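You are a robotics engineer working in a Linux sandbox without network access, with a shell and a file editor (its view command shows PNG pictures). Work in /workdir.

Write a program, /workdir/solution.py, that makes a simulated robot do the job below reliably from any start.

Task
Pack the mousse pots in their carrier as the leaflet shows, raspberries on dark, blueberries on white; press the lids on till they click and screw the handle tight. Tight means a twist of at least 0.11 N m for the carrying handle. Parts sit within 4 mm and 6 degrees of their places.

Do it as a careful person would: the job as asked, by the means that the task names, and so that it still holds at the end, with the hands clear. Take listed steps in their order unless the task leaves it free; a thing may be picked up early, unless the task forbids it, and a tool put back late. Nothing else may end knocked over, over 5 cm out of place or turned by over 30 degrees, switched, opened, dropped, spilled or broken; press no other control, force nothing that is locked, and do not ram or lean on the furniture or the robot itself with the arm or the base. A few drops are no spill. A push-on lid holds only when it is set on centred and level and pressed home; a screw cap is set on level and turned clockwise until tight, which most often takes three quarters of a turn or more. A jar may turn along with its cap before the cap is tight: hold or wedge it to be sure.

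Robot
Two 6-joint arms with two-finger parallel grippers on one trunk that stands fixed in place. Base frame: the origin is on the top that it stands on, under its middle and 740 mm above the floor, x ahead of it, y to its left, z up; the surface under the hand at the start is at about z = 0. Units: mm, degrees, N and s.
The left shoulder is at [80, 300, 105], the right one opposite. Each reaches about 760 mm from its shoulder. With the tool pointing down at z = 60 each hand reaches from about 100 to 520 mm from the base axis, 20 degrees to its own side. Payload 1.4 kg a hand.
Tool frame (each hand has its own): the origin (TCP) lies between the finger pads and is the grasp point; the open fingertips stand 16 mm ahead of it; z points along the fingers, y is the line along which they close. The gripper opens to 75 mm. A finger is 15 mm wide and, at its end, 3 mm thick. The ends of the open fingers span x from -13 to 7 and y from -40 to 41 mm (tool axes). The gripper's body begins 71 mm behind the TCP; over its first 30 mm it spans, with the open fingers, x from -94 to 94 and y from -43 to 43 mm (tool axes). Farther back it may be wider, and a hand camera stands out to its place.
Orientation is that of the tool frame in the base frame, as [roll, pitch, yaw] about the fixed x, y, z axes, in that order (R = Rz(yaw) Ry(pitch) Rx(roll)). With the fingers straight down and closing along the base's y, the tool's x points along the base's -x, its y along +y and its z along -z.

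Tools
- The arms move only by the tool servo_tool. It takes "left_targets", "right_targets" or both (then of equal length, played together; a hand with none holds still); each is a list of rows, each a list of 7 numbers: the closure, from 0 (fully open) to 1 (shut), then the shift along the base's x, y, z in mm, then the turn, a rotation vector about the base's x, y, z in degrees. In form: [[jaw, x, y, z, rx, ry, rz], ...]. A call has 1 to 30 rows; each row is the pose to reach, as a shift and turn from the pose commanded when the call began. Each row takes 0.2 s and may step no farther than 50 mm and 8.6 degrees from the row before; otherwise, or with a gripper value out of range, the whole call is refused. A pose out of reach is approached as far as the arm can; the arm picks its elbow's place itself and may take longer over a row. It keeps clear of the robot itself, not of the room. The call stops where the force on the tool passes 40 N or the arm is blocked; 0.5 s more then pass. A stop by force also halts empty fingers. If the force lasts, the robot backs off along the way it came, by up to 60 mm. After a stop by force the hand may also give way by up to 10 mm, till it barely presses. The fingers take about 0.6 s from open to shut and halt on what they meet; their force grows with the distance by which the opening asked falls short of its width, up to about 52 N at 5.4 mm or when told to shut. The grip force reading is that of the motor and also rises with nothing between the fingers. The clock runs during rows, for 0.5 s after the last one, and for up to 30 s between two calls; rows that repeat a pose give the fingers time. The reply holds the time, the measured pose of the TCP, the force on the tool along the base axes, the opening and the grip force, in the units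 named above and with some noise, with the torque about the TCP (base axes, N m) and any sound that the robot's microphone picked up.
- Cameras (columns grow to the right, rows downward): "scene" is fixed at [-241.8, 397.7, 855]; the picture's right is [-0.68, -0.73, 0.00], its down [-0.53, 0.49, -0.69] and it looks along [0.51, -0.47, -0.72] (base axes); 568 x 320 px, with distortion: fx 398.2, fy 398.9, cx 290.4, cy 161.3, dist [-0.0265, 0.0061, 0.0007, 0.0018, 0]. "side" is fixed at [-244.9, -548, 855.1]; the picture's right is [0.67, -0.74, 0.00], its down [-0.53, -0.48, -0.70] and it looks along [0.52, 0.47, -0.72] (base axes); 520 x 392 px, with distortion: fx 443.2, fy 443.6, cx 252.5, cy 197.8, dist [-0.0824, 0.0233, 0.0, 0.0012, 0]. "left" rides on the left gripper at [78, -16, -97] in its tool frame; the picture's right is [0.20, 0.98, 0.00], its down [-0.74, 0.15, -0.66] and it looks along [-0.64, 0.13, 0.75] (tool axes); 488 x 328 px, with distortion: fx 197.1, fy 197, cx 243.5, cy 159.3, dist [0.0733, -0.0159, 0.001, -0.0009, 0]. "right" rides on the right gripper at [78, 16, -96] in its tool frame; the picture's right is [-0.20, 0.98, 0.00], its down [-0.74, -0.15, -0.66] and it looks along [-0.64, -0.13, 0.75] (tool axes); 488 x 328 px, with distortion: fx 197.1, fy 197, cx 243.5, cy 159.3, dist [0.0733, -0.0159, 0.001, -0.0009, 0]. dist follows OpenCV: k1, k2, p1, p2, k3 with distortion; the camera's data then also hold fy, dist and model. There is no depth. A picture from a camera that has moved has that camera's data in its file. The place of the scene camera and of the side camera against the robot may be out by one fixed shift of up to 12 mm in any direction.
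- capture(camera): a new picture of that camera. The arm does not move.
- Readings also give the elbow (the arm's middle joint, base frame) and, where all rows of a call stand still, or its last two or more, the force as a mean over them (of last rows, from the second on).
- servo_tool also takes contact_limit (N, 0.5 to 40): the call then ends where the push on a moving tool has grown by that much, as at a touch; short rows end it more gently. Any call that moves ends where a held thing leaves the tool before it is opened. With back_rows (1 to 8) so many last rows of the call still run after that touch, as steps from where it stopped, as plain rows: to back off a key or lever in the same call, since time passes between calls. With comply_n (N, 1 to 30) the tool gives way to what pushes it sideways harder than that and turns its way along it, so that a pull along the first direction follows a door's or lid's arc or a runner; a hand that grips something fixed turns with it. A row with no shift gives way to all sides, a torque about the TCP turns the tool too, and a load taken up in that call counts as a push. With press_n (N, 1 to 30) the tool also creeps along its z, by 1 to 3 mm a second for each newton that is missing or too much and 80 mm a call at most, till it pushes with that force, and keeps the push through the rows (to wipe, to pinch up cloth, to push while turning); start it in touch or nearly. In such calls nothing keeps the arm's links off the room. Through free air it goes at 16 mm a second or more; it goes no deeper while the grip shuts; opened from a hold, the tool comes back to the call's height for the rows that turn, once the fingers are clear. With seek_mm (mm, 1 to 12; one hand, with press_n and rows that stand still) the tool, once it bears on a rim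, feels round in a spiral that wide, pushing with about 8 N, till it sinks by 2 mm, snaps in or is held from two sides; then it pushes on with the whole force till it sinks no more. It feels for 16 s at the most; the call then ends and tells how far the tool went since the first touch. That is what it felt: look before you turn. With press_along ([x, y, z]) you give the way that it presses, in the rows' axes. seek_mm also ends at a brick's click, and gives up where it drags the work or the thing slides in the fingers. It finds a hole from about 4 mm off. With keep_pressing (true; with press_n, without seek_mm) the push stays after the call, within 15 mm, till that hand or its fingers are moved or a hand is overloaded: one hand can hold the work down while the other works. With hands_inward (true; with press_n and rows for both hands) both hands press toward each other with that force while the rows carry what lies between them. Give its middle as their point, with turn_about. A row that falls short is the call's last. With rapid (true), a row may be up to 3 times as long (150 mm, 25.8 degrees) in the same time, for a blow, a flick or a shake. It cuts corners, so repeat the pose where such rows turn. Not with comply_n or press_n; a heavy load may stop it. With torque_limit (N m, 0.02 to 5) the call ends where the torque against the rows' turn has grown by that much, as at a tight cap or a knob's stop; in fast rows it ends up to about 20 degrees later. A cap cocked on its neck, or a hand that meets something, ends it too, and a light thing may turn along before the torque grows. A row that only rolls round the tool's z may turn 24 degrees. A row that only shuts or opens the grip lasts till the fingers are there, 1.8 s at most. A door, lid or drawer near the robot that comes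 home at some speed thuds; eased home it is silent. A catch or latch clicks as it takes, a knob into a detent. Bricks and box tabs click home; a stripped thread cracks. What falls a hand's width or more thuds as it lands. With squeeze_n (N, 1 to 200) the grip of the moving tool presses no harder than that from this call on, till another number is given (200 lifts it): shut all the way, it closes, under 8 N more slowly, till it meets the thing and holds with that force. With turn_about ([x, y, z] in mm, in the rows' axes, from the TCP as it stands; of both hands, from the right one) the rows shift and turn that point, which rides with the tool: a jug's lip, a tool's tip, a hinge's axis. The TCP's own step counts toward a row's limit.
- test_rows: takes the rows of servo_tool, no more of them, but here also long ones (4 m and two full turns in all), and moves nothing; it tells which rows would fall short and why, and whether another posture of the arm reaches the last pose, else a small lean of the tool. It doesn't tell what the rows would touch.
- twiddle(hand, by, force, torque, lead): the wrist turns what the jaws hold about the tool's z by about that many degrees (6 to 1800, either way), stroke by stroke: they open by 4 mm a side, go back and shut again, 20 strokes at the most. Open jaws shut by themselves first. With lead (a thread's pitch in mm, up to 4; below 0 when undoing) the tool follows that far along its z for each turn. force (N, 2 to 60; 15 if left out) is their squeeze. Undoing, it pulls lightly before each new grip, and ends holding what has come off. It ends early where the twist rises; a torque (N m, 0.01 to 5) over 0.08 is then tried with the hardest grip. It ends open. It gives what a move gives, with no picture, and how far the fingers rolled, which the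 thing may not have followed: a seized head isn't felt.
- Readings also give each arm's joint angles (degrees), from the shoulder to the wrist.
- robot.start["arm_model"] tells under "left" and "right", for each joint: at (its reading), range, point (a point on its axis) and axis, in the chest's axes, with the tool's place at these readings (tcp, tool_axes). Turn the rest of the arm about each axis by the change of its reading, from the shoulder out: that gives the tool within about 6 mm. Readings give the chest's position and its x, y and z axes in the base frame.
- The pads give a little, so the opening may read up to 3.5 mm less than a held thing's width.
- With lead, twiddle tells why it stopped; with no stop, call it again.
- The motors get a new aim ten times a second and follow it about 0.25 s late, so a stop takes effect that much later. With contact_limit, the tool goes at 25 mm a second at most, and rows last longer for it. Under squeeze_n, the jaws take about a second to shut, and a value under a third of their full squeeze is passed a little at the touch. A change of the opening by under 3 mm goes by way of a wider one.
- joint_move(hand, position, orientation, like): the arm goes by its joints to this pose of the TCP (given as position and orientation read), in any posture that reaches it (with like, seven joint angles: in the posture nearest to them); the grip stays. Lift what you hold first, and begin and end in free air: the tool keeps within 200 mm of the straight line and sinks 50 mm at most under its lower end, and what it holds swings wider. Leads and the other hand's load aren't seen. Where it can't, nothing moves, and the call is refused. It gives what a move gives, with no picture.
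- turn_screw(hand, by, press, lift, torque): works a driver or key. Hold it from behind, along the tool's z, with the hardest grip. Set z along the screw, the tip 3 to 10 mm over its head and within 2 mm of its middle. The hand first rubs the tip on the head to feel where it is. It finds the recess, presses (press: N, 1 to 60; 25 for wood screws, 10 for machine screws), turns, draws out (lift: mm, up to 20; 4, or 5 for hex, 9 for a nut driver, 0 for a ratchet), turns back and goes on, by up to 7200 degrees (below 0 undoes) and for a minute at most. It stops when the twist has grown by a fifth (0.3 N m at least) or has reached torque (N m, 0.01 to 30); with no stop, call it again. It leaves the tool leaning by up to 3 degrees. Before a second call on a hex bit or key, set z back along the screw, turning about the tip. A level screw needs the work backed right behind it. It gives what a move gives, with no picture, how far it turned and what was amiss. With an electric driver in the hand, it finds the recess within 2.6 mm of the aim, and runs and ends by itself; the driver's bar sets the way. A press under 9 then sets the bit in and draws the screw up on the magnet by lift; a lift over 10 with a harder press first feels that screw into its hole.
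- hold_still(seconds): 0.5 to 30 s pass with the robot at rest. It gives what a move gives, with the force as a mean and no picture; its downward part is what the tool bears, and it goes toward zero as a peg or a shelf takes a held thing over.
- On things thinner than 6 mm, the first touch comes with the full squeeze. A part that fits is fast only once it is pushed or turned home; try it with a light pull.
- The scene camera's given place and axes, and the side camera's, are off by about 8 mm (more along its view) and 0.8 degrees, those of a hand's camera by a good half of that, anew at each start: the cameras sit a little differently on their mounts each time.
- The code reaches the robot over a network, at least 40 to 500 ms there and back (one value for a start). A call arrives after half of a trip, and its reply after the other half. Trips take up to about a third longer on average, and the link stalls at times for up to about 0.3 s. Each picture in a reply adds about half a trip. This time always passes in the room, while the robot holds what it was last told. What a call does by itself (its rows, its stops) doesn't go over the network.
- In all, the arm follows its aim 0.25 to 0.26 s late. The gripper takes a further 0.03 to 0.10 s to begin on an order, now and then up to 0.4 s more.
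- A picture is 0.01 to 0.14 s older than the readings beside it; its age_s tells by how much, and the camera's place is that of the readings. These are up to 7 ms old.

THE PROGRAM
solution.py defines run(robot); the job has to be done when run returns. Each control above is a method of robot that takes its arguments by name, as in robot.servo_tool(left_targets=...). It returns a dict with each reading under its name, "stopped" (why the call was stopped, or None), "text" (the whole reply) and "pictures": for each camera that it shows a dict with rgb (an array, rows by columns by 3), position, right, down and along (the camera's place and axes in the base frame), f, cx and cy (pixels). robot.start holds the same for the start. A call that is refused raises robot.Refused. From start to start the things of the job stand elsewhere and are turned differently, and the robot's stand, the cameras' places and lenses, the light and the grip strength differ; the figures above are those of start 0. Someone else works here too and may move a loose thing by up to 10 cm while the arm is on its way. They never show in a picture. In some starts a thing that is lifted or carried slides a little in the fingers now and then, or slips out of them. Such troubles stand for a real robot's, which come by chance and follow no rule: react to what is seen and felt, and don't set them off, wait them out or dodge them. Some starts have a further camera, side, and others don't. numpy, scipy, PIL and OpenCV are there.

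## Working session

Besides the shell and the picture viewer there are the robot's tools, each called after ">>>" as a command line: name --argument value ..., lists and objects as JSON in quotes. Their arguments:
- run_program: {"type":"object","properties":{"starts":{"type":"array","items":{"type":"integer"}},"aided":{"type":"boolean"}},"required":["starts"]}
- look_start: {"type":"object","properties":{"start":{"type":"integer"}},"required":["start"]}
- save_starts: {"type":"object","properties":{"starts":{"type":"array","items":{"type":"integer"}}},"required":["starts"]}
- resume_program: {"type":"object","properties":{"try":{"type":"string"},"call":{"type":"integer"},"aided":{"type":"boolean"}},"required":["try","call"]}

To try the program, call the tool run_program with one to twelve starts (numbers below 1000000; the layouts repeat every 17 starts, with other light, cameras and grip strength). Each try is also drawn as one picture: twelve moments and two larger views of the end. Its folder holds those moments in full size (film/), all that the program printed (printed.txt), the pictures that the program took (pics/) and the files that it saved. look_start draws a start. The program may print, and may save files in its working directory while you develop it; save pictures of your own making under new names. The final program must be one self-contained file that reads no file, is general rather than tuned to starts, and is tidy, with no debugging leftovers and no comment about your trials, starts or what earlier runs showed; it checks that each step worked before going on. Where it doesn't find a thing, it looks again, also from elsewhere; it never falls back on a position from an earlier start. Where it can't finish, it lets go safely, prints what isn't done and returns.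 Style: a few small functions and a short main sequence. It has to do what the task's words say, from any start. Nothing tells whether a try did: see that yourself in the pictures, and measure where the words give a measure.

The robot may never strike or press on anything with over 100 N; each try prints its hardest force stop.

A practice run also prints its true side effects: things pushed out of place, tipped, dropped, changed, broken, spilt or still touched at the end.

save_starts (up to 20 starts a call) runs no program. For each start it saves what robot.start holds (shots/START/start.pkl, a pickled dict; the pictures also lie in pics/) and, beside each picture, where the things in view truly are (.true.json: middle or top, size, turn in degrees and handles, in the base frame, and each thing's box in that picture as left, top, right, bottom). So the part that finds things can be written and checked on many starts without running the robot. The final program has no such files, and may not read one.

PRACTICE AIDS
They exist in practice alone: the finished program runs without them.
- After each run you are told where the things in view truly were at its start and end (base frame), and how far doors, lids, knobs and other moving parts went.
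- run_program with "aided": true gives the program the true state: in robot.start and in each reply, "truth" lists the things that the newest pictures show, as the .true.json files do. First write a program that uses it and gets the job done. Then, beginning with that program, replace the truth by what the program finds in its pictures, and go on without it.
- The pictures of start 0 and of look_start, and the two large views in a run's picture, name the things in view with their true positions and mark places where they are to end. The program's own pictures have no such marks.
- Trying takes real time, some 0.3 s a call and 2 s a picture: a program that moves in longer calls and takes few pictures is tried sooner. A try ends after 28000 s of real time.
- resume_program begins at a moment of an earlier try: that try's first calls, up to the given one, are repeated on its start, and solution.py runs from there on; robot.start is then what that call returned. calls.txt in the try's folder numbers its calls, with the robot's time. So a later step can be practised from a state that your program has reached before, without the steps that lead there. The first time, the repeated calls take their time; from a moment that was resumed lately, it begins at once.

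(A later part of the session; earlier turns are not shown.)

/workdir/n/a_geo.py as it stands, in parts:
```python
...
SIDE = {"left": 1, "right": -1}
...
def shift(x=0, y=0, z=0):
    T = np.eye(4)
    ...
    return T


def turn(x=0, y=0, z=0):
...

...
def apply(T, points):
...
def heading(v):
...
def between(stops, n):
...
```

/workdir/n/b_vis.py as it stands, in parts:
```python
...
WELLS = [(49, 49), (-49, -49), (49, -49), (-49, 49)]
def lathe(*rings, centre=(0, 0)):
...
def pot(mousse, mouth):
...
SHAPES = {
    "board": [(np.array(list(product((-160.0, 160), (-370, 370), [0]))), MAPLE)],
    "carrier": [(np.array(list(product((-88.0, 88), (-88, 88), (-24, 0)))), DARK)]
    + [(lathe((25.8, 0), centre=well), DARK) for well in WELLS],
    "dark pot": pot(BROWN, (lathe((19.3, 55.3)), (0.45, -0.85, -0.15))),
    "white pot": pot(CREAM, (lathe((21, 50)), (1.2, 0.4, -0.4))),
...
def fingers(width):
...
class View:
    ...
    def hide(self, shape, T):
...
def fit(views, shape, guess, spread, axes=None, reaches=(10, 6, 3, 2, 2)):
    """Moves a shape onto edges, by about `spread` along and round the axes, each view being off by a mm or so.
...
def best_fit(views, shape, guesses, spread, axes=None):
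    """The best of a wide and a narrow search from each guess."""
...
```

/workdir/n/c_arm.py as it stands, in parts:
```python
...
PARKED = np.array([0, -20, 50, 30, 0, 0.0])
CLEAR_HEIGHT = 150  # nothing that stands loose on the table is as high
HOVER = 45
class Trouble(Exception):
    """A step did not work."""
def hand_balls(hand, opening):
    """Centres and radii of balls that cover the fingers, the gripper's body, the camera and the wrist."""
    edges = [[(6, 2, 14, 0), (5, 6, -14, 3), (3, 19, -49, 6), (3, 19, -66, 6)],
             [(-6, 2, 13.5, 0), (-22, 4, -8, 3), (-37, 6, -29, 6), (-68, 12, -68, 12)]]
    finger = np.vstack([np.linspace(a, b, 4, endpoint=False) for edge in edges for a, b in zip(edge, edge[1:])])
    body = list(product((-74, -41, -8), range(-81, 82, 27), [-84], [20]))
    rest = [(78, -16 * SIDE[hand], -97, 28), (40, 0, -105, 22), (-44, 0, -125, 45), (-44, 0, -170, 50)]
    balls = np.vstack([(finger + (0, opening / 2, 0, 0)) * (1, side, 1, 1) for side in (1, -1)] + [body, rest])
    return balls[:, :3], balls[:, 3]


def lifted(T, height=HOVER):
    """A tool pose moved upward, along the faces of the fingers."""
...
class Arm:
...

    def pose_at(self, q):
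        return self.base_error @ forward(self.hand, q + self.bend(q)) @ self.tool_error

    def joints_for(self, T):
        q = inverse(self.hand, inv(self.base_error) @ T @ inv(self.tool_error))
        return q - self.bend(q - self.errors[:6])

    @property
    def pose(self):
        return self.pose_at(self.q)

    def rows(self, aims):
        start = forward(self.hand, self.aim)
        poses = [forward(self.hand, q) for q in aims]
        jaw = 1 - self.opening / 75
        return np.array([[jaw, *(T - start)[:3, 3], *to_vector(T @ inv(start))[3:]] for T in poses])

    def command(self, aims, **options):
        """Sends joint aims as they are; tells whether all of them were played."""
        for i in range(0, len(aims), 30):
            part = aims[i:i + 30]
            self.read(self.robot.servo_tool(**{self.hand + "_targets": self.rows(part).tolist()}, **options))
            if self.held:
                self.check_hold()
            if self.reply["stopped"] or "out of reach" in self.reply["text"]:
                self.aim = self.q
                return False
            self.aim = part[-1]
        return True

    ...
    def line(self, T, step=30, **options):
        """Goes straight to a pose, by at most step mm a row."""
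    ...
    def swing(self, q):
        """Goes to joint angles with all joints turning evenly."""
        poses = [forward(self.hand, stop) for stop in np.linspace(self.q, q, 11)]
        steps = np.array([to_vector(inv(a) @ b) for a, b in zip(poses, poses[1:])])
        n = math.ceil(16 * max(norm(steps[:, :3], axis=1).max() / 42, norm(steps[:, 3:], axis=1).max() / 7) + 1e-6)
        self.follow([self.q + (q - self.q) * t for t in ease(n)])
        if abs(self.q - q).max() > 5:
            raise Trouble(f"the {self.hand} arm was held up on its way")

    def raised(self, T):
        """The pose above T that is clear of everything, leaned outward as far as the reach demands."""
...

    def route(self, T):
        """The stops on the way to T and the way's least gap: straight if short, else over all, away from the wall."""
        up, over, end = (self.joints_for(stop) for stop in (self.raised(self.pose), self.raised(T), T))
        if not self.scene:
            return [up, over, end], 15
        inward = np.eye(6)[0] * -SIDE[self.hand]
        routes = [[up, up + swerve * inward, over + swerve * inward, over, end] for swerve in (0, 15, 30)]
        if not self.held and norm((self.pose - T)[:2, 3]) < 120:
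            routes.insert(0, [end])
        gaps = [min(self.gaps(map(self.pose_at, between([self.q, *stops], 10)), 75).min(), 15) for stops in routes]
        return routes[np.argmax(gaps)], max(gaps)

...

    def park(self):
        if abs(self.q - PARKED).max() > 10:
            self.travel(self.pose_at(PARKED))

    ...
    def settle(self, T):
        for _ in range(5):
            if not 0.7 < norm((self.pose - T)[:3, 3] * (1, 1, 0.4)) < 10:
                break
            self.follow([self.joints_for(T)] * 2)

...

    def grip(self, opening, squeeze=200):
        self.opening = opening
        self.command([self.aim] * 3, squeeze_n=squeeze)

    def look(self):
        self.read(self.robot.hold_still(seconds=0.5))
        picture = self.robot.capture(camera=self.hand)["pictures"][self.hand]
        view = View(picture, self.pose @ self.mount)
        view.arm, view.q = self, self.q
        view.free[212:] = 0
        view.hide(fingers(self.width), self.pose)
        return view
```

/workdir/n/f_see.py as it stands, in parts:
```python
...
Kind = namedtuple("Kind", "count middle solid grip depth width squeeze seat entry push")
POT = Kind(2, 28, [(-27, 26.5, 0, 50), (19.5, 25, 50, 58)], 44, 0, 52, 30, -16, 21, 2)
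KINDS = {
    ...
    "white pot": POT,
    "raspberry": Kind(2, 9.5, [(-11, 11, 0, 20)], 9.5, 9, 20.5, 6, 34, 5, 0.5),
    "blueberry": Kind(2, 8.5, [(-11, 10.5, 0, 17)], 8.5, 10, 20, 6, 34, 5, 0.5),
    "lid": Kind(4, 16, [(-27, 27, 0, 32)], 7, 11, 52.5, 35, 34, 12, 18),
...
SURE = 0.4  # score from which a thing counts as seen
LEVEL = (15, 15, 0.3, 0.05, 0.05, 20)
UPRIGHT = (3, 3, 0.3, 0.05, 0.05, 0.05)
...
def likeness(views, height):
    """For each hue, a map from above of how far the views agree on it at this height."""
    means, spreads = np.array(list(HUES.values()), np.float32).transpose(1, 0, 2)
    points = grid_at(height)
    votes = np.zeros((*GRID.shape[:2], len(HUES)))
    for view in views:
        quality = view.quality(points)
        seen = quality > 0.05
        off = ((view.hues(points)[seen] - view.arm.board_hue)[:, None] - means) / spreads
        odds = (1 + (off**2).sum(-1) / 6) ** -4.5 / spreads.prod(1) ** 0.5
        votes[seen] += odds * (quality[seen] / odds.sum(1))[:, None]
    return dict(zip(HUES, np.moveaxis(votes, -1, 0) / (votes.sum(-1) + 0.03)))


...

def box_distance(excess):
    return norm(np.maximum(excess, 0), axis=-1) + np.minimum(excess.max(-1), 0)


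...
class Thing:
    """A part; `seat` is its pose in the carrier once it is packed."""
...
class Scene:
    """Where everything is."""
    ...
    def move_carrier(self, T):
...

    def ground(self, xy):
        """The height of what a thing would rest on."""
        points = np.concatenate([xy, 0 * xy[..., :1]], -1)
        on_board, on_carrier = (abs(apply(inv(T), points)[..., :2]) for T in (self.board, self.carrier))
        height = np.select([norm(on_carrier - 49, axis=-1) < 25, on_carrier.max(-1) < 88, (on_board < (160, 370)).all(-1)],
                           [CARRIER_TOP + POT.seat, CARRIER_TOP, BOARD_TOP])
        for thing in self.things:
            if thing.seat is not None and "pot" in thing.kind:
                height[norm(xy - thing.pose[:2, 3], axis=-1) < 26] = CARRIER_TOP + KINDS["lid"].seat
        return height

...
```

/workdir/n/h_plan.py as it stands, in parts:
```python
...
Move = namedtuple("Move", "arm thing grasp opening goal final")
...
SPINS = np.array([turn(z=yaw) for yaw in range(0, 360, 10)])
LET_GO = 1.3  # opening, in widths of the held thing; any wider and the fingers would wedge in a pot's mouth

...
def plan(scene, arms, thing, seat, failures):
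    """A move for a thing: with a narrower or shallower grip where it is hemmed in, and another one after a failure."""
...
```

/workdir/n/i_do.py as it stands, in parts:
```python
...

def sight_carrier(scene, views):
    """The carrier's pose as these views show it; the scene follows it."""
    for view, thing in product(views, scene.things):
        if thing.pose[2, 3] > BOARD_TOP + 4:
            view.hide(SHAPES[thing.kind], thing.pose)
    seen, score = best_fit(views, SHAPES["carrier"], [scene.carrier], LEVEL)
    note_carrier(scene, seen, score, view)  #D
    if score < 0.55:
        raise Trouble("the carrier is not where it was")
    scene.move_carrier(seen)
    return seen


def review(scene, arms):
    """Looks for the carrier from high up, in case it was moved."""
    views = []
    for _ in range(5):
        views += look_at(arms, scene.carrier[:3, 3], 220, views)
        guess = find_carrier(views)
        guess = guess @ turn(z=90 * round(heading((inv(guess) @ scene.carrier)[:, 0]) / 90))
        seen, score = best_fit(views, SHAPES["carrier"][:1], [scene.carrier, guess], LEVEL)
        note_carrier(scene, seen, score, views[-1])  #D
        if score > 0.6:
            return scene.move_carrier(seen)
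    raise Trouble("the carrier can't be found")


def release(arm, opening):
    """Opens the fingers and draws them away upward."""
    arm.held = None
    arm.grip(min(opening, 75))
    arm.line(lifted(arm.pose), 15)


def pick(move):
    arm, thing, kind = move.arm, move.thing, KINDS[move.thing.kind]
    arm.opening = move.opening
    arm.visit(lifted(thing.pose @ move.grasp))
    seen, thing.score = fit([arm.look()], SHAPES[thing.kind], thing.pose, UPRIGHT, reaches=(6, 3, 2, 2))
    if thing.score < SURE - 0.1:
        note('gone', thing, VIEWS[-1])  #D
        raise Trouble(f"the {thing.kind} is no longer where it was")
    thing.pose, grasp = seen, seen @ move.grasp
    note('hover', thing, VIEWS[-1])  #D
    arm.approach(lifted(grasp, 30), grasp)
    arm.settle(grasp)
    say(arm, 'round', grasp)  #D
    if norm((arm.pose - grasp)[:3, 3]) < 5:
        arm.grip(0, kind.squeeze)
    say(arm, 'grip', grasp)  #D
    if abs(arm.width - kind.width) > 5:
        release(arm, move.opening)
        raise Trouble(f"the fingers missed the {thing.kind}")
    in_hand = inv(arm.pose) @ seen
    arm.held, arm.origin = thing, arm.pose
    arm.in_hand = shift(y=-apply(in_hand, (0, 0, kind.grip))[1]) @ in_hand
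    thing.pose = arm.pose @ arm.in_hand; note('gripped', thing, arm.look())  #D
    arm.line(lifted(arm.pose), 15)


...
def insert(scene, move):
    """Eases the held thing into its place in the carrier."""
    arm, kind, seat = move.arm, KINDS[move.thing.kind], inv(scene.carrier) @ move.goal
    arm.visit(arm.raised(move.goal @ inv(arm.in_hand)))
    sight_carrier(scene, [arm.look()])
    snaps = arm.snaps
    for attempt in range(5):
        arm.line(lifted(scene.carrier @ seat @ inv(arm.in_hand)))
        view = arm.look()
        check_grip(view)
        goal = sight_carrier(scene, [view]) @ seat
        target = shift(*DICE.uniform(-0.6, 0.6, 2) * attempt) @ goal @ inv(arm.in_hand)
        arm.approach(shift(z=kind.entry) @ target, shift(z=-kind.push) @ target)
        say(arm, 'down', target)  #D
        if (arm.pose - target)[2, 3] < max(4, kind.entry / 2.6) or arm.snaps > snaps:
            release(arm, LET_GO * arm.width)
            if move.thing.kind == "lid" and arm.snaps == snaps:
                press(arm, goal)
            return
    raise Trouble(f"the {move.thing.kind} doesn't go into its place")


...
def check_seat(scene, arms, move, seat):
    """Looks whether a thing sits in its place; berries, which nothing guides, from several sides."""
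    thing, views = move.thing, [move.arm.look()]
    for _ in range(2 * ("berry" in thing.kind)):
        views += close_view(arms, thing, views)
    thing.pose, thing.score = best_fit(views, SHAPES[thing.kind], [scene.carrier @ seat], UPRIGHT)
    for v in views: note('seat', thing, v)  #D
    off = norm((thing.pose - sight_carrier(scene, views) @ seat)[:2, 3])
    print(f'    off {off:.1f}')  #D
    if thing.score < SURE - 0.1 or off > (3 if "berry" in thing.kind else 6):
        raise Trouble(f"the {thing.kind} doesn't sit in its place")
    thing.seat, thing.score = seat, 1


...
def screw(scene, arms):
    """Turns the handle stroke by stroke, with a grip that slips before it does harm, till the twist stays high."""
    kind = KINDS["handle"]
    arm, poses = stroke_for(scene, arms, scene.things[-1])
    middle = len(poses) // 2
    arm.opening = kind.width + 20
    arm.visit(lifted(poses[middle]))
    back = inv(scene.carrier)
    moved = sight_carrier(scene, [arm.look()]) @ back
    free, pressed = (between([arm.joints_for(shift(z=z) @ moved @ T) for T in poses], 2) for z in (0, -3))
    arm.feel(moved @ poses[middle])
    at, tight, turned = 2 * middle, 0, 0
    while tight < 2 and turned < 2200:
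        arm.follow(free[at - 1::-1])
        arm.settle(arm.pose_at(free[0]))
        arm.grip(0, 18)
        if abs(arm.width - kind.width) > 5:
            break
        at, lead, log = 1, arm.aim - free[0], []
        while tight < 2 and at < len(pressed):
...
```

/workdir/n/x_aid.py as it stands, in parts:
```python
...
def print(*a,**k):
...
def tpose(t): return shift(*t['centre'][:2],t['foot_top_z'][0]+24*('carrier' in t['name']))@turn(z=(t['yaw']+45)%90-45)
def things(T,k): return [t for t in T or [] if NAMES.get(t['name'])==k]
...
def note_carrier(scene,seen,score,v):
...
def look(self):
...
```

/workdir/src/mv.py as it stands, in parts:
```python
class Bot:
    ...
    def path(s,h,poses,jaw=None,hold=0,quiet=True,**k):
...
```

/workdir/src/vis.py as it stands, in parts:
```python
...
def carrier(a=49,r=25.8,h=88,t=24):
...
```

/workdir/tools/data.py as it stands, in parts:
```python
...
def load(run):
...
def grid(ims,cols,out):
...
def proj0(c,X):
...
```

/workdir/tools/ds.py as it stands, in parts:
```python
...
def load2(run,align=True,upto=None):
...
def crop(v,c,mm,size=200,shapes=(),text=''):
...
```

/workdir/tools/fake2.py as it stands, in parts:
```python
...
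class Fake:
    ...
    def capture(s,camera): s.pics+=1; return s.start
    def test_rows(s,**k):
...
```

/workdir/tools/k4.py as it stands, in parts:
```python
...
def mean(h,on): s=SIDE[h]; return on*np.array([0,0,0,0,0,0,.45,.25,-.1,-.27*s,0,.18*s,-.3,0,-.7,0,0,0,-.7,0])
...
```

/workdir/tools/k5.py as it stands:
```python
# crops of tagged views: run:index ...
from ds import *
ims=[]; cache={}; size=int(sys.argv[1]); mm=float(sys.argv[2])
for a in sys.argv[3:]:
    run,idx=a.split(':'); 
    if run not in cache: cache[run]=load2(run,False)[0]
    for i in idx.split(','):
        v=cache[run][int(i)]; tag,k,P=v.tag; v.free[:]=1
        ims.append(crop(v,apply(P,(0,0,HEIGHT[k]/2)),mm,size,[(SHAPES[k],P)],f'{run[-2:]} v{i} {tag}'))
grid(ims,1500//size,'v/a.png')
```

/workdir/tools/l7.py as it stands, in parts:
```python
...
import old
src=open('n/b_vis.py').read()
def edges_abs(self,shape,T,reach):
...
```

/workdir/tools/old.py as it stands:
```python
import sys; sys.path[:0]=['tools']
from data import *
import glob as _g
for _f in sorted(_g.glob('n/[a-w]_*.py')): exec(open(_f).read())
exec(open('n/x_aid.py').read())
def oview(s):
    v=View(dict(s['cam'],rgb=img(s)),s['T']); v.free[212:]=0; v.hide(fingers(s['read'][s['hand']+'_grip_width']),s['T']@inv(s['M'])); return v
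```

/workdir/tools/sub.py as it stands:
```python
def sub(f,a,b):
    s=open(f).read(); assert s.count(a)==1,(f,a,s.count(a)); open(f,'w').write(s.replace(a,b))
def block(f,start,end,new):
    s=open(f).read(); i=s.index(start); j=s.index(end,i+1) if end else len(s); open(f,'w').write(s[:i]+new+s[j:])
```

```bash
cd /workdir && export OMP_NUM_THREADS=1; paste - - < runs/019_start14/log.txt | sed 's/snaps 0//; s/  */ /g'; ls runs/019_start14/pics | head -3; rm -f v/*.png; python3 tools/k5.py 300 70 019_start14:0,4,6,7,8,9,10,11,12,13 2>&1 | tail -1 || true; python3 tools/k5.py 300 70 019_start14:1,5,7,8,9,10,11,12,13
```

```text
 #414 t653 z10 [-0.4 0.1 10.9 -0.2 -0.1 0.1] F [-0.7, 1.4, -1.0] w 20.5 	 berry [231.0, -8.0, 94.0] 0 pot [232.0, -7.0, 52.0] 0 est [231.6 -7. 94. ]
 #420 t658 z6 [-0.1 -0.6 6.3 -0.1 -0.1 -0.1] F [-0.3, 0.9, 0.0] w 20.5 	 berry [231.0, -9.0, 89.0] 0 pot [232.0, -7.0, 52.0] 0 est [231.9 -7.6 89.4]
 #423 t660 z4 [ 0.3 -0.6 4.7 -0.2 -0.1 -0.1] F [0.1, -0.5, -0.3] w 20.5 	 berry [231.0, -9.0, 87.0] 0 pot [232.0, -7.0, 52.0] 0 est [232.3 -7.5 87.6]
 #426 t662 z3 [ 0.2 -0.5 3.2 -0.1 -0.1 0.3] F [0.4, -0.7, 0.5] w 20.5 	 berry [231.0, -9.0, 86.0] 0 pot [232.0, -7.0, 52.0] 0 est [232. -7.6 86.2]
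 #429 t664 z2 [-0.3 -0.1 2.3 -0. -0. -0.3] F [-0.5, 0.7, 0.2] w 20.5 	 berry [231.0, -8.0, 85.0] 0 pot [232.0, -7.0, 52.0] 0 est [232. -6.8 85.4]
 #432 t666 z1 [0.2 0.3 1.8 0.1 0. 0.1] F [-0.2, 0.5, -0.1] w 20.5 	 berry [231.0, -8.0, 85.0] 0 pot [232.0, -7.0, 52.0] 0 est [231.8 -6.8 84.9]
 #436 t670 z0 [ 0.2 -0.5 0.7 -0.1 -0.1 0.1] F [0.2, 0.4, 1.1] w 20.5 	 berry [231.0, -9.0, 84.0] 0 pot [232.0, -7.0, 52.0] 0 est [232.2 -7.6 83.6]
 #439 t672 w24 [ 0.4 -0.4 0.4 -0.1 -0.1 0.1] F [0.0, 0.1, 0.4] w 24.5 	 berry [230.0, -10.0, 83.0] 0 pot [232.0, -8.0, 52.0] 0 est [232.4 -7.3 83.3]
 #442 t675 w27 [ 0.6 -0.1 0.1 0. -0.2 -0.1] F [0.1, -0.2, 0.6] w 27.0 	 berry [230.0, -11.0, 83.0] 0 pot [232.0, -8.0, 52.0] 0 est [232.6 -7. 83.1]
 #445 t678 w30 [ 0.4 -0.1 0. 0. -0.2 -0.1] F [0.2, 1.1, 0.1] w 29.8 	 berry [230.0, -11.0, 83.0] 0 pot [232.0, -8.0, 52.0] 0 est [232.4 -7. 82.9]
 #448 t680 w33 [ 0.4 -0.1 -0.1 0. -0.2 -0.1] F [-0.5, 0.5, 1.5] w 31.3 	 berry [231.0, -13.0, 84.0] 1 pot [233.0, -9.0, 52.0] 1 est [232.4 -7.1 83. ]
 #451 t683 w28 [ 0.3 -0.1 -0.2 -0. -0. -0.1] F [0.0, -0.3, 0.5] w 27.3 	 berry [231.0, -12.0, 83.0] 0 pot [233.0, -8.0, 52.0] 0 est [232.5 -6.9 83. ]
 #454 t686 up [ 0.9 -0.7 18.4 -0.1 0.1 0.1] F [1.3, 0.5, -0.5] w 27.3 	 berry [231.0, -12.0, 83.0] 0 pot [233.0, -8.0, 52.0] 0 est [232.9 -7.7 101.4]
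453_left.json
453_left.png
456_left.json
ValueError: not enough values to unpack (expected 3, got 0)
```

View /workdir/v/a.png

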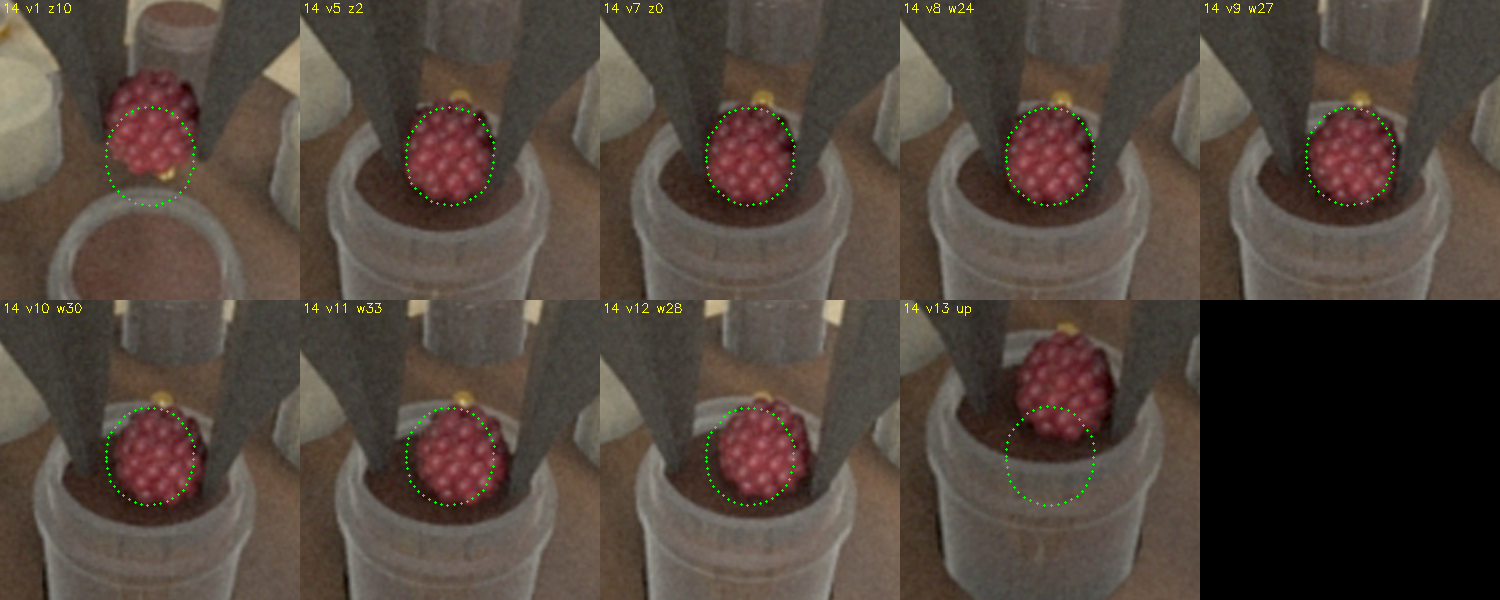

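```bash
cd /workdir && cat > n/exp/b2.py <<'E'
def go(robot,scene,arms,arm):
    T=arm.pose_at(np.array([83,40,91,28,-50,-115.]))
    arm.line(lifted(arm.pose),15)
    for stop in arm.route(lifted(T))[0]:
        try: arm.swing(stop)
        except Trouble as t: print(t)
        print(stop.round(1),arm.q.round(1),arm.reply['right_joint angles'],(arm.pose-arm.pose_at(stop))[:3,3].round(1),arm.reply['right_ft_force'])
        arm.look(); print('    ',arm.q.round(1))
    robot.capture(camera='scene')
E
./rs 018_start9 42 b2; sed -n '210,222p' runs/018_start9/calls.txt | paste -s; sed -n '247,256p;302,310p' runs/018_start4/calls.txt | paste -s
```

```text
call 210 right ('gripped', 'white pot')
210 362.8 s capture	211 364.5 s servo_tool	212 366.2 s servo_tool	213 372.9 s servo_tool	214 377.0 s servo_tool	215 379.5 s servo_tool	216 386.3 s servo_tool	217 391.5 s servo_tool	218 392.5 s servo_tool	219 393.4 s servo_tool	220 395.0 s servo_tool	221 396.7 s servo_tool	222 397.8 s servo_tool
247 417.4 s hold_still	248 417.7 s capture	249 418.3 s test_rows	250 419.5 s servo_tool	251 420.0 s test_rows	252 421.0 s servo_tool	253 423.5 s servo_tool	254 424.8 s hold_still	255 425.0 s capture	256 425.8 s test_rows	302 517.7 s servo_tool	303 519.4 s servo_tool	304 522.0 s servo_tool	305 523.0 s servo_tool	306 525.5 s servo_tool	307 527.1 s servo_tool	308 528.8 s servo_tool	309 530.0 s servo_tool	310 531.2 s servo_tool
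```

>>> resume_program --try "018_start9" --call 210 --aided true

```text
start 9: the program ran to its end; ended at 389 s after 19 calls; force stops 0; side effects: mp pot1 is still touched; picture: runs/020_start9/film.png
truly, at the start (base frame, mm): pot carrier middle [306.0, 5.0, 33.0], turned -180.0 degrees; dark mousse pot middle [336.0, 189.0, 44.0], turned -40.0 degrees; raspberry middle [177.0, 111.0, 10.0], turned 102.0 degrees; white mousse pot middle [130.0, 192.0, 26.0], turned -87.0 degrees; blueberry middle [265.0, 423.0, 10.0], turned -169.0 degrees; white mousse pot middle [372.0, 393.0, 44.0], turned -17.0 degrees; blueberry middle [166.0, 357.0, 9.0], turned 54.0 degrees; dark mousse pot middle [290.0, 337.0, 44.0], turned 119.0 degrees; raspberry middle [182.0, 305.0, 10.0], turned 121.0 degrees; dome lid middle [471.0, -122.0, 31.0], turned 152.0 degrees; dome lid middle [482.0, 28.0, 31.0], turned 79.0 degrees; dome lid middle [407.0, -319.0, 31.0], turned 83.0 degrees; dome lid middle [238.0, -130.0, 31.0], turned 103.0 degrees; carrying handle middle [479.0, -276.0, 72.0], turned 66.0 degrees; maple board middle [353.0, 40.0, 8.0], turned -90.0 degrees; mousse pot leaflet middle [636.0, 52.0, 133.0], turned -92.0 degrees
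truly, at the end (base frame, mm): pot carrier middle [306.0, 5.0, 33.0], turned -180.0 degrees; dark mousse pot middle [354.0, -43.0, 52.0], turned -68.0 degrees; raspberry middle [177.0, 111.0, 10.0], turned 102.0 degrees; white mousse pot middle [252.0, 170.0, 103.0], turned 119.0 degrees; blueberry middle [265.0, 423.0, 10.0], turned -169.0 degrees; white mousse pot middle [372.0, 393.0, 44.0], turned -17.0 degrees; blueberry middle [166.0, 357.0, 9.0], turned 54.0 degrees; dark mousse pot middle [257.0, 54.0, 52.0], turned 59.0 degrees; raspberry middle [182.0, 305.0, 10.0], turned 121.0 degrees; dome lid middle [471.0, -122.0, 31.0], turned 152.0 degrees; dome lid middle [482.0, 28.0, 31.0], turned 79.0 degrees; dome lid middle [407.0, -319.0, 31.0], turned 83.0 degrees; dome lid middle [238.0, -130.0, 31.0], turned 103.0 degrees; carrying handle middle [479.0, -276.0, 72.0], turned 66.0 degrees; maple board middle [353.0, 40.0, 8.0], turned -90.0 degrees; mousse pot leaflet middle [636.0, 52.0, 133.0], turned -92.0 degrees
```

```bash
cd /workdir && cat runs/020_start9/log.txt; ls runs/020_start9/pics | tail -2
```

```text
[77.6 35.2 47.5 81.2 -2.  78.5] [77.7 36.1 45.6 82.6 -2.  78.1] [77.7, 36.0, 0.0, 45.7, 82.5, 92.0, 78.1] [-0.5  0.1  1.1] [0.2, 0.4, -0.6]
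     [77.7 36.1 45.6 82.6 -2.  78.1]
[77.6 35.2 47.5 81.2 -2.  78.5] [77.7 35.  47.7 81.3 -1.9 78.5] [77.8, 35.0, 0.0, 47.6, 81.3, 92.0, 78.5] [-1.1 -0.7  0.7] [-0.1, 3.0, -0.4]
     [77.7 35.1 47.6 81.4 -2.  78.5]
the right arm was held up on its way
[  82.8   32.1   72.1   54.5  -49.9 -115.3] [  82.8   34.7   66.    61.4  -48.8 -113.5] [82.8, 34.7, 0.0, 65.9, 61.4, 138.8, -113.4] [-1.   2.2  2.5] [-0.3, 1.6, -1.2]
     [  82.8   34.7   66.    61.3  -48.8 -113.4]
[  82.8   32.1   72.1   54.5  -49.9 -115.3] [  82.8   33.5   71.7   55.2  -50.1 -114.8] [82.8, 33.4, 0.0, 71.8, 55.0, 140.1, -114.9] [ 0.2  1.2 -9.5] [1.0, 2.4, -0.5]
     [  82.8   33.5   71.8   55.1  -50.1 -114.8]
[  82.9   35.9   86.8   36.2  -50.  -115.1] [  83.    34.9   87.2   36.4  -50.1 -115.2] [83.0, 34.9, 0.0, 87.4, 36.1, 140.1, -115.3] [-1.  -1.6  6.3] [0.3, 0.4, -1.0]
     [  83.    34.8   87.4   36.2  -50.  -115.3]
266_scene.json
266_scene.png
```

```bash
cd /workdir && rm -f v/*.png && cat > tools/l8.py <<'E'
from ds import *
ims=[]
for f in ['runs/020_start9/pics/266_scene','start0/pics/000_side']:
    im=cv2.imread(f+'.png')[...,::-1].copy(); c=json.load(open(f+'.json')); c=c.get('camera',c) if 'position' not in c else c
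    if 'start0' in f: im=pickle.load(open('shots/0/start.pkl','rb'))['pictures']['side']['rgb']
    im=cv2.resize(((np.array(im)/255.)**.7*255).astype('u1'),None,fx=1.4,fy=1.4)
    for z in range(0,700,100):
        u=proj0(c,[0,0,z])[0]*1.4; cv2.circle(im,tuple(u.astype(int).tolist()),3,(255,0,0),-1)
    ims.append(im)
grid(ims,2,'v/a.png')
E
python3 tools/l8.py
```

```text
(no output)
```

View /workdir/v/a.png

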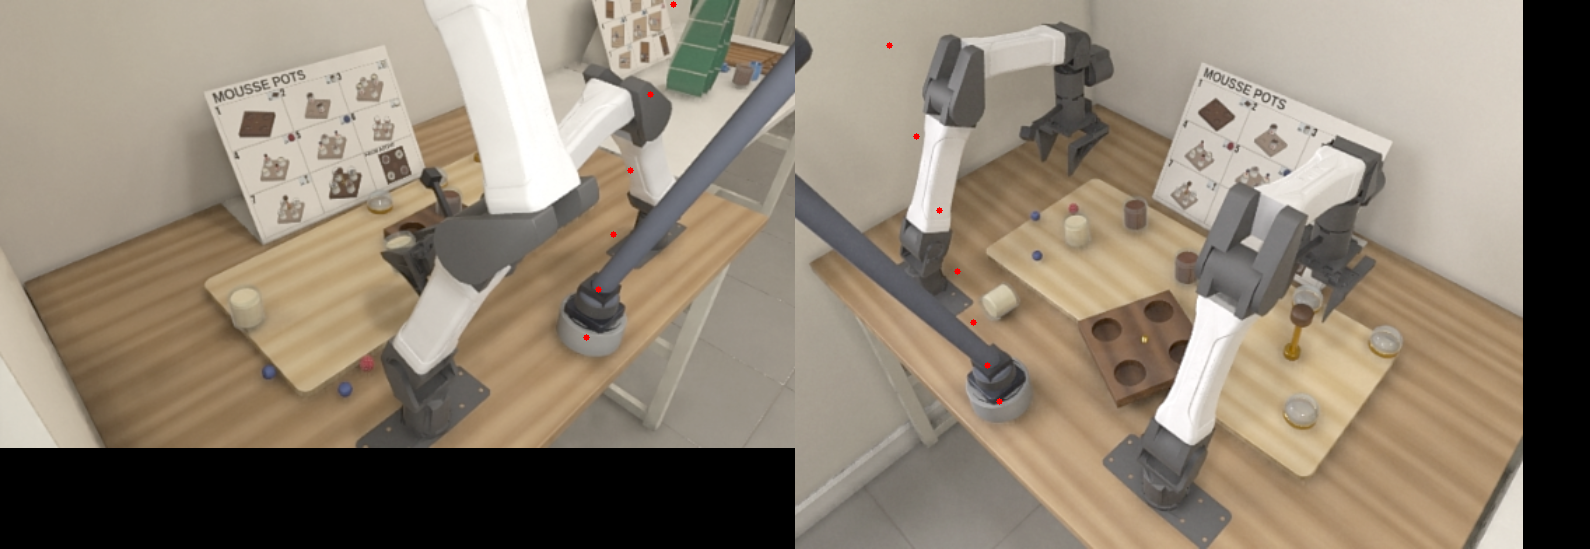

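```bash
cd /workdir && export OMP_NUM_THREADS=1 OPENBLAS_NUM_THREADS=1 && rm -f v/*.png && cat > tools/m1.py <<'E'
from ds import *
R18=[f'018_start{n}' for n in (12,4,6,8,9,11,14,3)]
def clip(sh): return [(np.maximum(p,(-99,-99,16)),c) for p,c in sh]
if __name__=='__main__':
  res={}; ims=[]
  for run in R18:
    V=load2(run)[0]; m=0
    for i,v in enumerate(V):
        if not v.tag or 'berry' not in v.tag[1] and v.tag[1]!='lid' or v.tag[0] not in('held','seat'): continue
        if v.tag[:2]==('seat','lid'): continue
        P=v.G@v.tag[2]; t,k=min([(t,k) for k in('dark pot','white pot') for t in things(v.truth,k)],key=lambda x:norm(P[:2,3]-x[0]['centre'][:2]))
        if t['tilt']>1 or t['centre'][2]!=52: continue
        v.hide(SHAPES[v.tag[1]],P); c=np.array(t['centre'][:2]); u=c-v.pose[:2,3]; u/=norm(u)
        for name,sh in dict(full=SHAPES[k],clip=clip(SHAPES[k]),mouth=SHAPES[k][2:]).items():
            T,s=best_fit([v],sh,[shift(*c,23)],UPRIGHT); e=T[:2,3]-c; res.setdefault((k,name),[]).append((e@u,e[1]*u[0]-e[0]*u[1],s))
            if name=='clip' and m<3 and i%3==0: m+=1; ims.append(crop(v,apply(T,(0,0,40)),85,250,[(sh,T)],f'{run[-2:]} v{i} {s:.2f}'))
  for k,r in res.items(): print(k,len(r),np.mean(r,0),np.std(r,0))
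  grid(ims[:18],6,'v/a.png')
E
python3 tools/m1.py
```

```text
('dark pot', 'full') 57 [0.85 0.31 0.6 ] [0.74 0.95 0.07]
('dark pot', 'clip') 57 [-0.45  0.31  0.69] [0.73 0.93 0.07]
('dark pot', 'mouth') 57 [0.93 0.29 0.77] [1.23 0.94 0.14]
('white pot', 'full') 41 [0.64 0.17 0.54] [0.65 0.98 0.1 ]
('white pot', 'clip') 41 [-0.23  0.17  0.63] [1.23 0.97 0.1 ]
('white pot', 'mouth') 41 [-2.77  0.15  0.5 ] [2.65 1.44 0.1 ]
```

View /workdir/v/a.png

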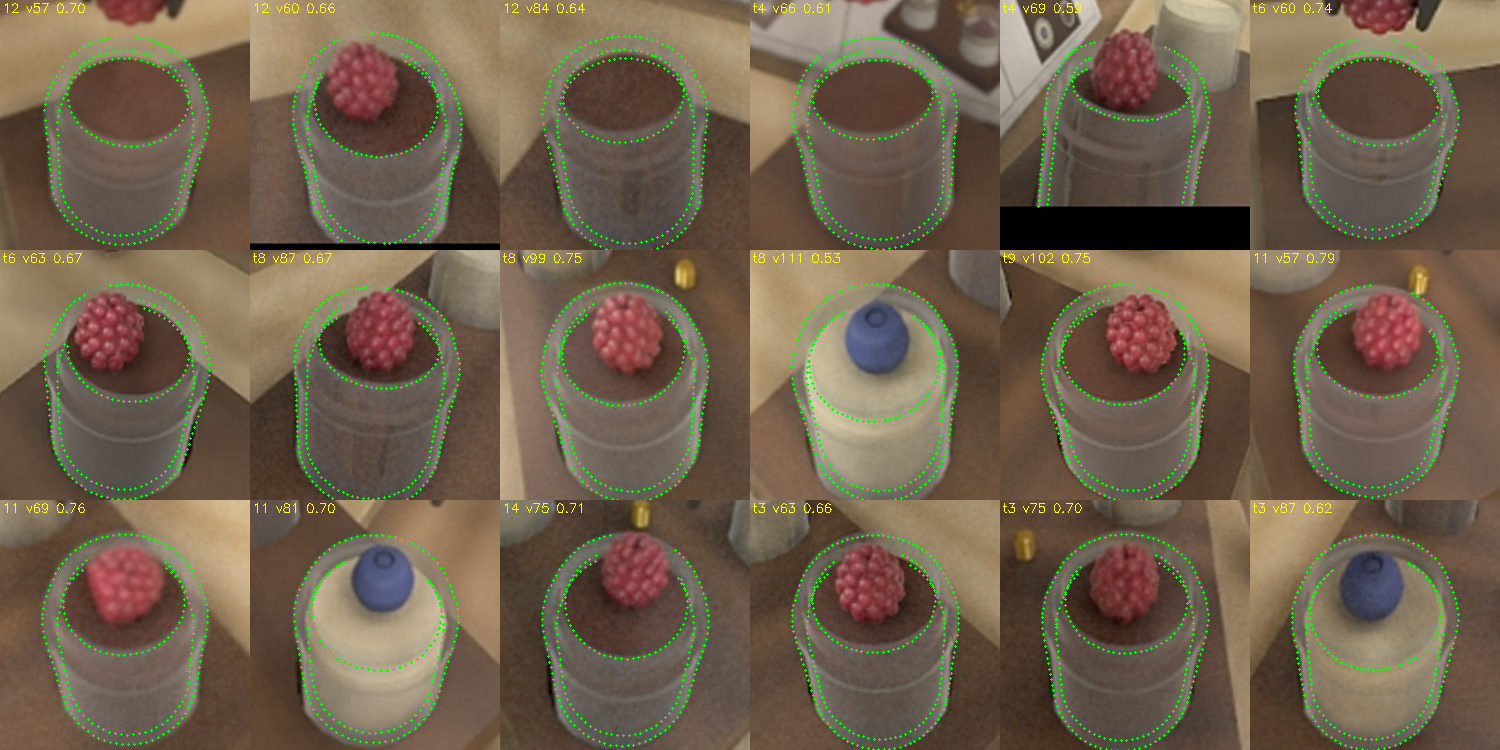

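```bash
cd /workdir && export OMP_NUM_THREADS=1 OPENBLAS_NUM_THREADS=1 && python3 - <<'E'
import sys; sys.path[:0]=['tools']
from sub import *
sub('n/b_vis.py','''    "dark pot": pot(''','''    "stud": [(lathe((4, 0), (4, 11), (3, 12)), (0.45, 0.2, -0.45))],
    "dark pot": pot(''')
f='n/f_see.py'
sub(f,'(19.5, 25, 50, 58)','(19, 25, 50, 58)')
sub(f,'9.5, 9, 20.5, 6, 34, 5, 0.5','9.5, 10.5, 20.5, 6, 34, 1, -1')
sub(f,'8.5, 10, 20, 6, 34, 5, 0.5','8.5, 10.5, 20, 6, 34, 1, -1')
sub(f,'''    def ground(self, xy):''','''    def carrier_shape(self):
        """The carrier with what is packed in it."""
        slab, *wells = SHAPES["carrier"]
        parts = [(apply(thing.seat, points), colour) for thing in self.things if thing.seat is not None
                 for points, colour in SHAPES[thing.kind]]
        return [slab, *SHAPES["stud"], *parts, *(well for well, xy in zip(wells, WELLS) if not parts_at(parts, xy))]

    def ground(self, xy):''')
sub(f,'''def box_distance''','''def parts_at(shape, xy):
    return [part for part in shape if norm(part[0].mean(0)[:2] - xy) < 5]


def box_distance''')
f='n/c_arm.py'
sub(f,'''        for i in range(0, len(aims), 30):
''','''        steps = np.diff(self.rows([self.aim, aims[0]]), axis=0)[0]
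        aims = [*between([self.aim, aims[0]], 1 + int(max(norm(steps[1:4]) / 45, norm(steps[4:]) / 8))), *aims[1:]]
        for i in range(0, len(aims), 30):
''')
sub(f,"if abs(self.q - q).max() > 5:","if norm((self.pose - self.pose_at(q))[:3, 3]) > 25:")
sub(f,"    finger = np.vstack([np.linspace(a, b, 4, endpoint=False) for edge in edges for a, b in zip(edge, edge[1:])])\n",
"    finger = np.vstack([(0, 2.5, 16, 0), *(np.linspace(a, b, 4, False) for edge in edges for a, b in zip(edge, edge[1:]))])\n")
sub(f,"[[(6, 2, 14, 0),","[[(6, 2.5, 14, 0),"); sub(f,"[(-6, 2, 13.5, 0),","[(-6, 2.5, 13.5, 0),")
block(f,'    def route(self','    def park(','''    def route(self, T, *beyond):
        """The stops on a clear way to T, if it leads on beyond: straight if short, else over all, away from the wall."""
        up, over, end, *beyond = map(self.joints_for, (self.raised(self.pose), self.raised(T), T, *beyond))
        inward = np.eye(6)[0] * -SIDE[self.hand]
        routes = [[up, over, end], *([up, up + swerve * inward, over + swerve * inward, over, end] for swerve in (15, 30))]
        routes.append([up, (up + over) / 2 * abs(inward) + ALOFT, over, end])
        if self.scene:
            routes = [[end]] * (not self.held and bool(norm((self.pose - T)[:2, 3]) < 120)) + routes
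            gaps = [self.gaps(map(self.pose_at, between([self.q, *stops], 10)), self.span).min() for stops in routes]
            least = min(self.gaps([self.pose, T], self.span).min() - 3, 0)
            routes = [routes[i] for i in np.argsort(-np.minimum(gaps, 15), kind="stable") if gaps[i] > least]
        for stops in routes:
            rows = self.rows([*between([self.q, *stops], 25 // len(stops)), *beyond]).tolist()
            if "fall short" not in self.robot.test_rows(**{self.hand + "_targets": rows})["text"]:
                return stops

    def reaches(self, *poses, play=3):
        """Whether the way through these poses is clear, with some play at its end."""
        end = self.joints_for(poses[-1])
        if any(abs(end - q).max() < 4 for q in self.barred):
            return False
        self.other.park()
        if self.route(*poses, *(shift(-play, side * play, -play) @ poses[-1] for side in (1, -1))):
            return True
        self.barred.append(end)
        return False

    def travel(self, T):
        stops = self.route(T)
        if not stops:
            raise Trouble(f"the {self.hand} arm finds no clear way")
        for stop in stops:
            if abs(stop - self.q).max() > 2:
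                self.swing(stop)

''')
sub(f,'''    def rows(self, aims):''','''    @property
    def span(self):
        return max(self.width, self.opening)

    def rows(self, aims):''')
sub(f,"(1, 1, 0.4)","(1, 1, 0.7)")
sub(f,'''    def grip(self, opening, squeeze=200):
        self.opening = opening
        self.command([self.aim] * 3, squeeze_n=squeeze)
''','''    def grip(self, opening, **options):
        self.opening = opening
        self.command([self.aim] * 3, **options)
''')
f='n/i_do.py'
sub(f,"arm.grip(0, kind.squeeze)","arm.grip(0, squeeze_n=kind.squeeze)"); sub(f,"arm.grip(0, 18)","arm.grip(0, squeeze_n=18)")
block(f,'def sight_carrier','def review','''def sight_seat(scene, views, seat):
    """Where these views show a place in the carrier, by the well, pot or stud there; the scene follows the carrier."""
    shape = scene.carrier_shape()
    seen, score = best_fit(views, shape, [scene.carrier], LEVEL)
    note_carrier(scene, seen, score, views[-1])  #D
    if score < SURE:
        raise Trouble("the carrier is not where it was")
    scene.move_carrier(seen)
    T, s = fit(views, parts_at(shape[1:], seat[:2, 3]), seen, UPRIGHT, reaches=(4, 2, 2)); print(f'    local s{s:.2f}', (T @ seat)[:3, 3], (T - seen)[:3, 3])  #D
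    return fit(views, parts_at(shape[1:], seat[:2, 3]), seen, UPRIGHT, reaches=(4, 2, 2))[0] @ seat


''')
sub(f,'''SHAPES["carrier"][:1], [scene.carrier, guess]''','''scene.carrier_shape(), [scene.carrier, guess]''')
sub(f,"if score > 0.6:\n            return scene","if score > SURE + 0.05:\n            return scene")
sub(f,"    sight_carrier(scene, [arm.look()])\n    snaps","    sight_seat(scene, [arm.look()], seat)\n    snaps")
sub(f,"sight_carrier(scene, [view]) @ seat","sight_seat(scene, [view], seat)")
sub(f,"    off = norm((thing.pose - sight_carrier(scene, views) @ seat)[:2, 3])","    for view in views:\n        view.hide(SHAPES[thing.kind], thing.pose)\n    off = norm((thing.pose - sight_seat(scene, views, seat))[:2, 3])")
sub(f,"sight_carrier(scene, [arm.look()]) @ back","sight_seat(scene, [arm.look()], np.eye(4)) @ back")
sub(f,"    arm.line(lifted(arm.pose), 15)\n\n\ndef pick","    arm.line(lifted(arm.pose), 8)\n\n\ndef pick")
sub('n/c_arm.py',"        view.hide(fingers(self.width), self.pose)\n","        view.hide(fingers(self.width), self.pose)\n        if self.held:\n            view.hide(SHAPES[self.held.kind], self.held.pose)\n")
sub('n/h_plan.py',"LET_GO = 1.3 ","LET_GO = 1.22 ")
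E
./mk; rm -f v/*.png; cat > tools/m2.py <<'E'
from ds import *
from m1 import R18
res={}; ims=[]
def scene_of(v):
    sc=Scene.__new__(Scene); sc.carrier=v.state['carrier']; sc.things=[]
    for k,P,s,seat in v.state['things']: t=Thing(k); t.pose,t.score,t.seat=v.G@P,s,seat; sc.things.append(t)
    return sc
if __name__=='__main__':
  for run in ['018_start3','018_start8','018_start11','018_start6']:
    V=load2(run)[0]
    for i,v in enumerate(V):
        if not v.tag or v.tag[0] not in('held','seat'): continue
        sc=scene_of(v); P=v.G@v.tag[2]; v.hide(SHAPES[v.tag[1]],P); C=tpose(things(v.truth,'carrier')[0]); C=C@turn(z=90*round(heading((inv(C)@sc.carrier)[:,0])/90))
        sh=sc.carrier_shape(); T,s=best_fit([v],sh,[shift(2,-2)@C],LEVEL); xy=min(WELLS+[(0,0)],key=lambda w:norm(apply(C,(*w,0))[:2]-P[:2,3]))
        L,s2=fit([v],parts_at(sh[1:],xy),T,UPRIGHT,reaches=(4,2,2)); u=P[:2,3]-v.pose[:2,3]; u/=norm(u); r=[]
        for X in(T,L): e=(apply(X,(*xy,0))-apply(C,(*xy,0)))[:2]; r+=[e@u,e[1]*u[0]-e[0]*u[1]]
        res.setdefault((v.tag[0],v.tag[1][-3:]),[]).append((*r,s,s2))
        if v.tag[:2] in [('held','handle'),('held','lid')]: ims.append(crop(v,apply(C,(0,0,6)),30,150,[(SHAPES['stud'],fit([v],SHAPES['stud'],T,UPRIGHT,reaches=(4,2,2))[0])],v.tag[1]))
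  for k,r in res.items(): print(k,len(r),np.mean(r,0),np.std(r,0)[:4],np.min(r,0)[4:])
  grid(ims[:10],10,'v/a.png')
E
python3 tools/m2.py
```

```text
('held', 'pot') 16 [ 0.43 -0.2   0.23 -0.24  0.7   1.  ] [0.4  1.06 0.37 0.99] [0.48 0.99]
('seat', 'pot') 16 [0.44 0.2  0.44 0.2  0.67 0.  ] [1.33 1.3  1.33 1.3 ] [0.36 0.  ]
('held', 'rry') 24 [ 0.04 -0.13  0.38 -0.08  0.55  0.49] [1.18 0.99 1.52 1.23] [ 0.37 -0.01]
('seat', 'rry') 42 [0.7  0.32 0.67 0.22 0.55 0.58] [0.87 1.01 0.89 1.08] [0.43 0.39]
('held', 'lid') 8 [-0.29  0.07  0.08  0.06  0.5   0.52] [0.8  1.27 0.69 1.36] [0.38 0.31]
('seat', 'lid') 8 [-0.39 -0.22 -0.45 -0.38  0.48  0.31] [0.88 1.   0.93 0.9 ] [0.36 0.04]
('held', 'dle') 5 [ 0.04 -0.65  0.89 -0.84  0.44  0.49] [0.53 0.59 0.57 0.57] [0.42 0.  ]
('seat', 'dle') 2 [ 0.59 -0.37  0.59 -0.37  0.42  0.  ] [1.97 0.03 1.97 0.03] [0.34 0.  ]
```

View /workdir/v/a.png

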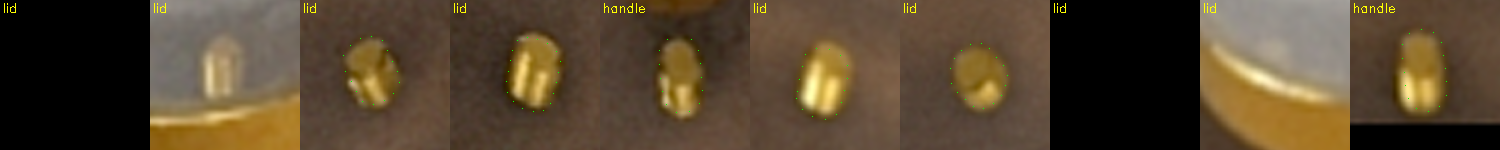

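```bash
cd /workdir && python3 - <<'E'
import sys; sys.path[:0]=['tools']
from sub import *
sub('n/b_vis.py','lathe((4, 0), (4, 11), (3, 12))','lathe((3.7, 0), (3.7, 11.5))')
sub('n/c_arm.py','CLEAR_HEIGHT = 150','ALOFT = np.array([0, -10, 85, 65, 0, 0.0])\nCLEAR_HEIGHT = 150')
sub('n/i_do.py','''    if score < SURE:
        raise Trouble("the carrier is not''','''    if score < SURE - 0.12:
        raise Trouble("the carrier is not''')
sub('n/i_do.py',"if score > SURE + 0.05:\n            return scene","if score > SURE:\n            return scene")
sub('n/i_do.py',"    print(f'    off {off:.1f}')  #D","    print(f'    off {off:.1f}', true_off(views[-1], thing, move.arm))  #D")
open('n/x_aid.py','a').write('''
def true_off(v,th,arm):
    if not v.truth or not things(v.truth,th.kind): return ''
    t=min(things(v.truth,th.kind),key=lambda t:norm(th.middle-t['centre'])); C=tpose(things(v.truth,'carrier')[0])
    P=[p['centre'] for k in('dark pot','white pot') for p in things(v.truth,k)] if th.kind[-3:] in('rry','lid') else [apply(C,(*w,0)) for w in WELLS+[(0,0)]]
    return f"true {min((np.subtract(t['centre'],p)[:2] for p in P),key=norm).round(1)} z{t['centre'][2]} T{t['tilt']}"
''')
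E
cat > n/exp/b3.py <<'E'
def go(robot,scene,arms,arm):
    th=arm.held; seat=shift(*WELLS[2],34); goal=scene.carrier@seat; goal=shift(*goal[:3,3])@turn(z=heading(th.pose[:,0]))
    move=Move(arm,th,inv(arm.in_hand),42,goal,True)
    for n in range(5):
        try:
            if n: move=plan(scene,arms,th,seat,1); pick(move)
            insert(scene,move); print('   heading',round(heading(-move.arm.pose[:,0]))); check_seat(scene,arms,move,seat)
        except Trouble as t: print('Trying again',t)
        th.seat=None
E
./rs 018_start14 74 b3
```

```text
call 407 left ('held', 'raspberry')
```

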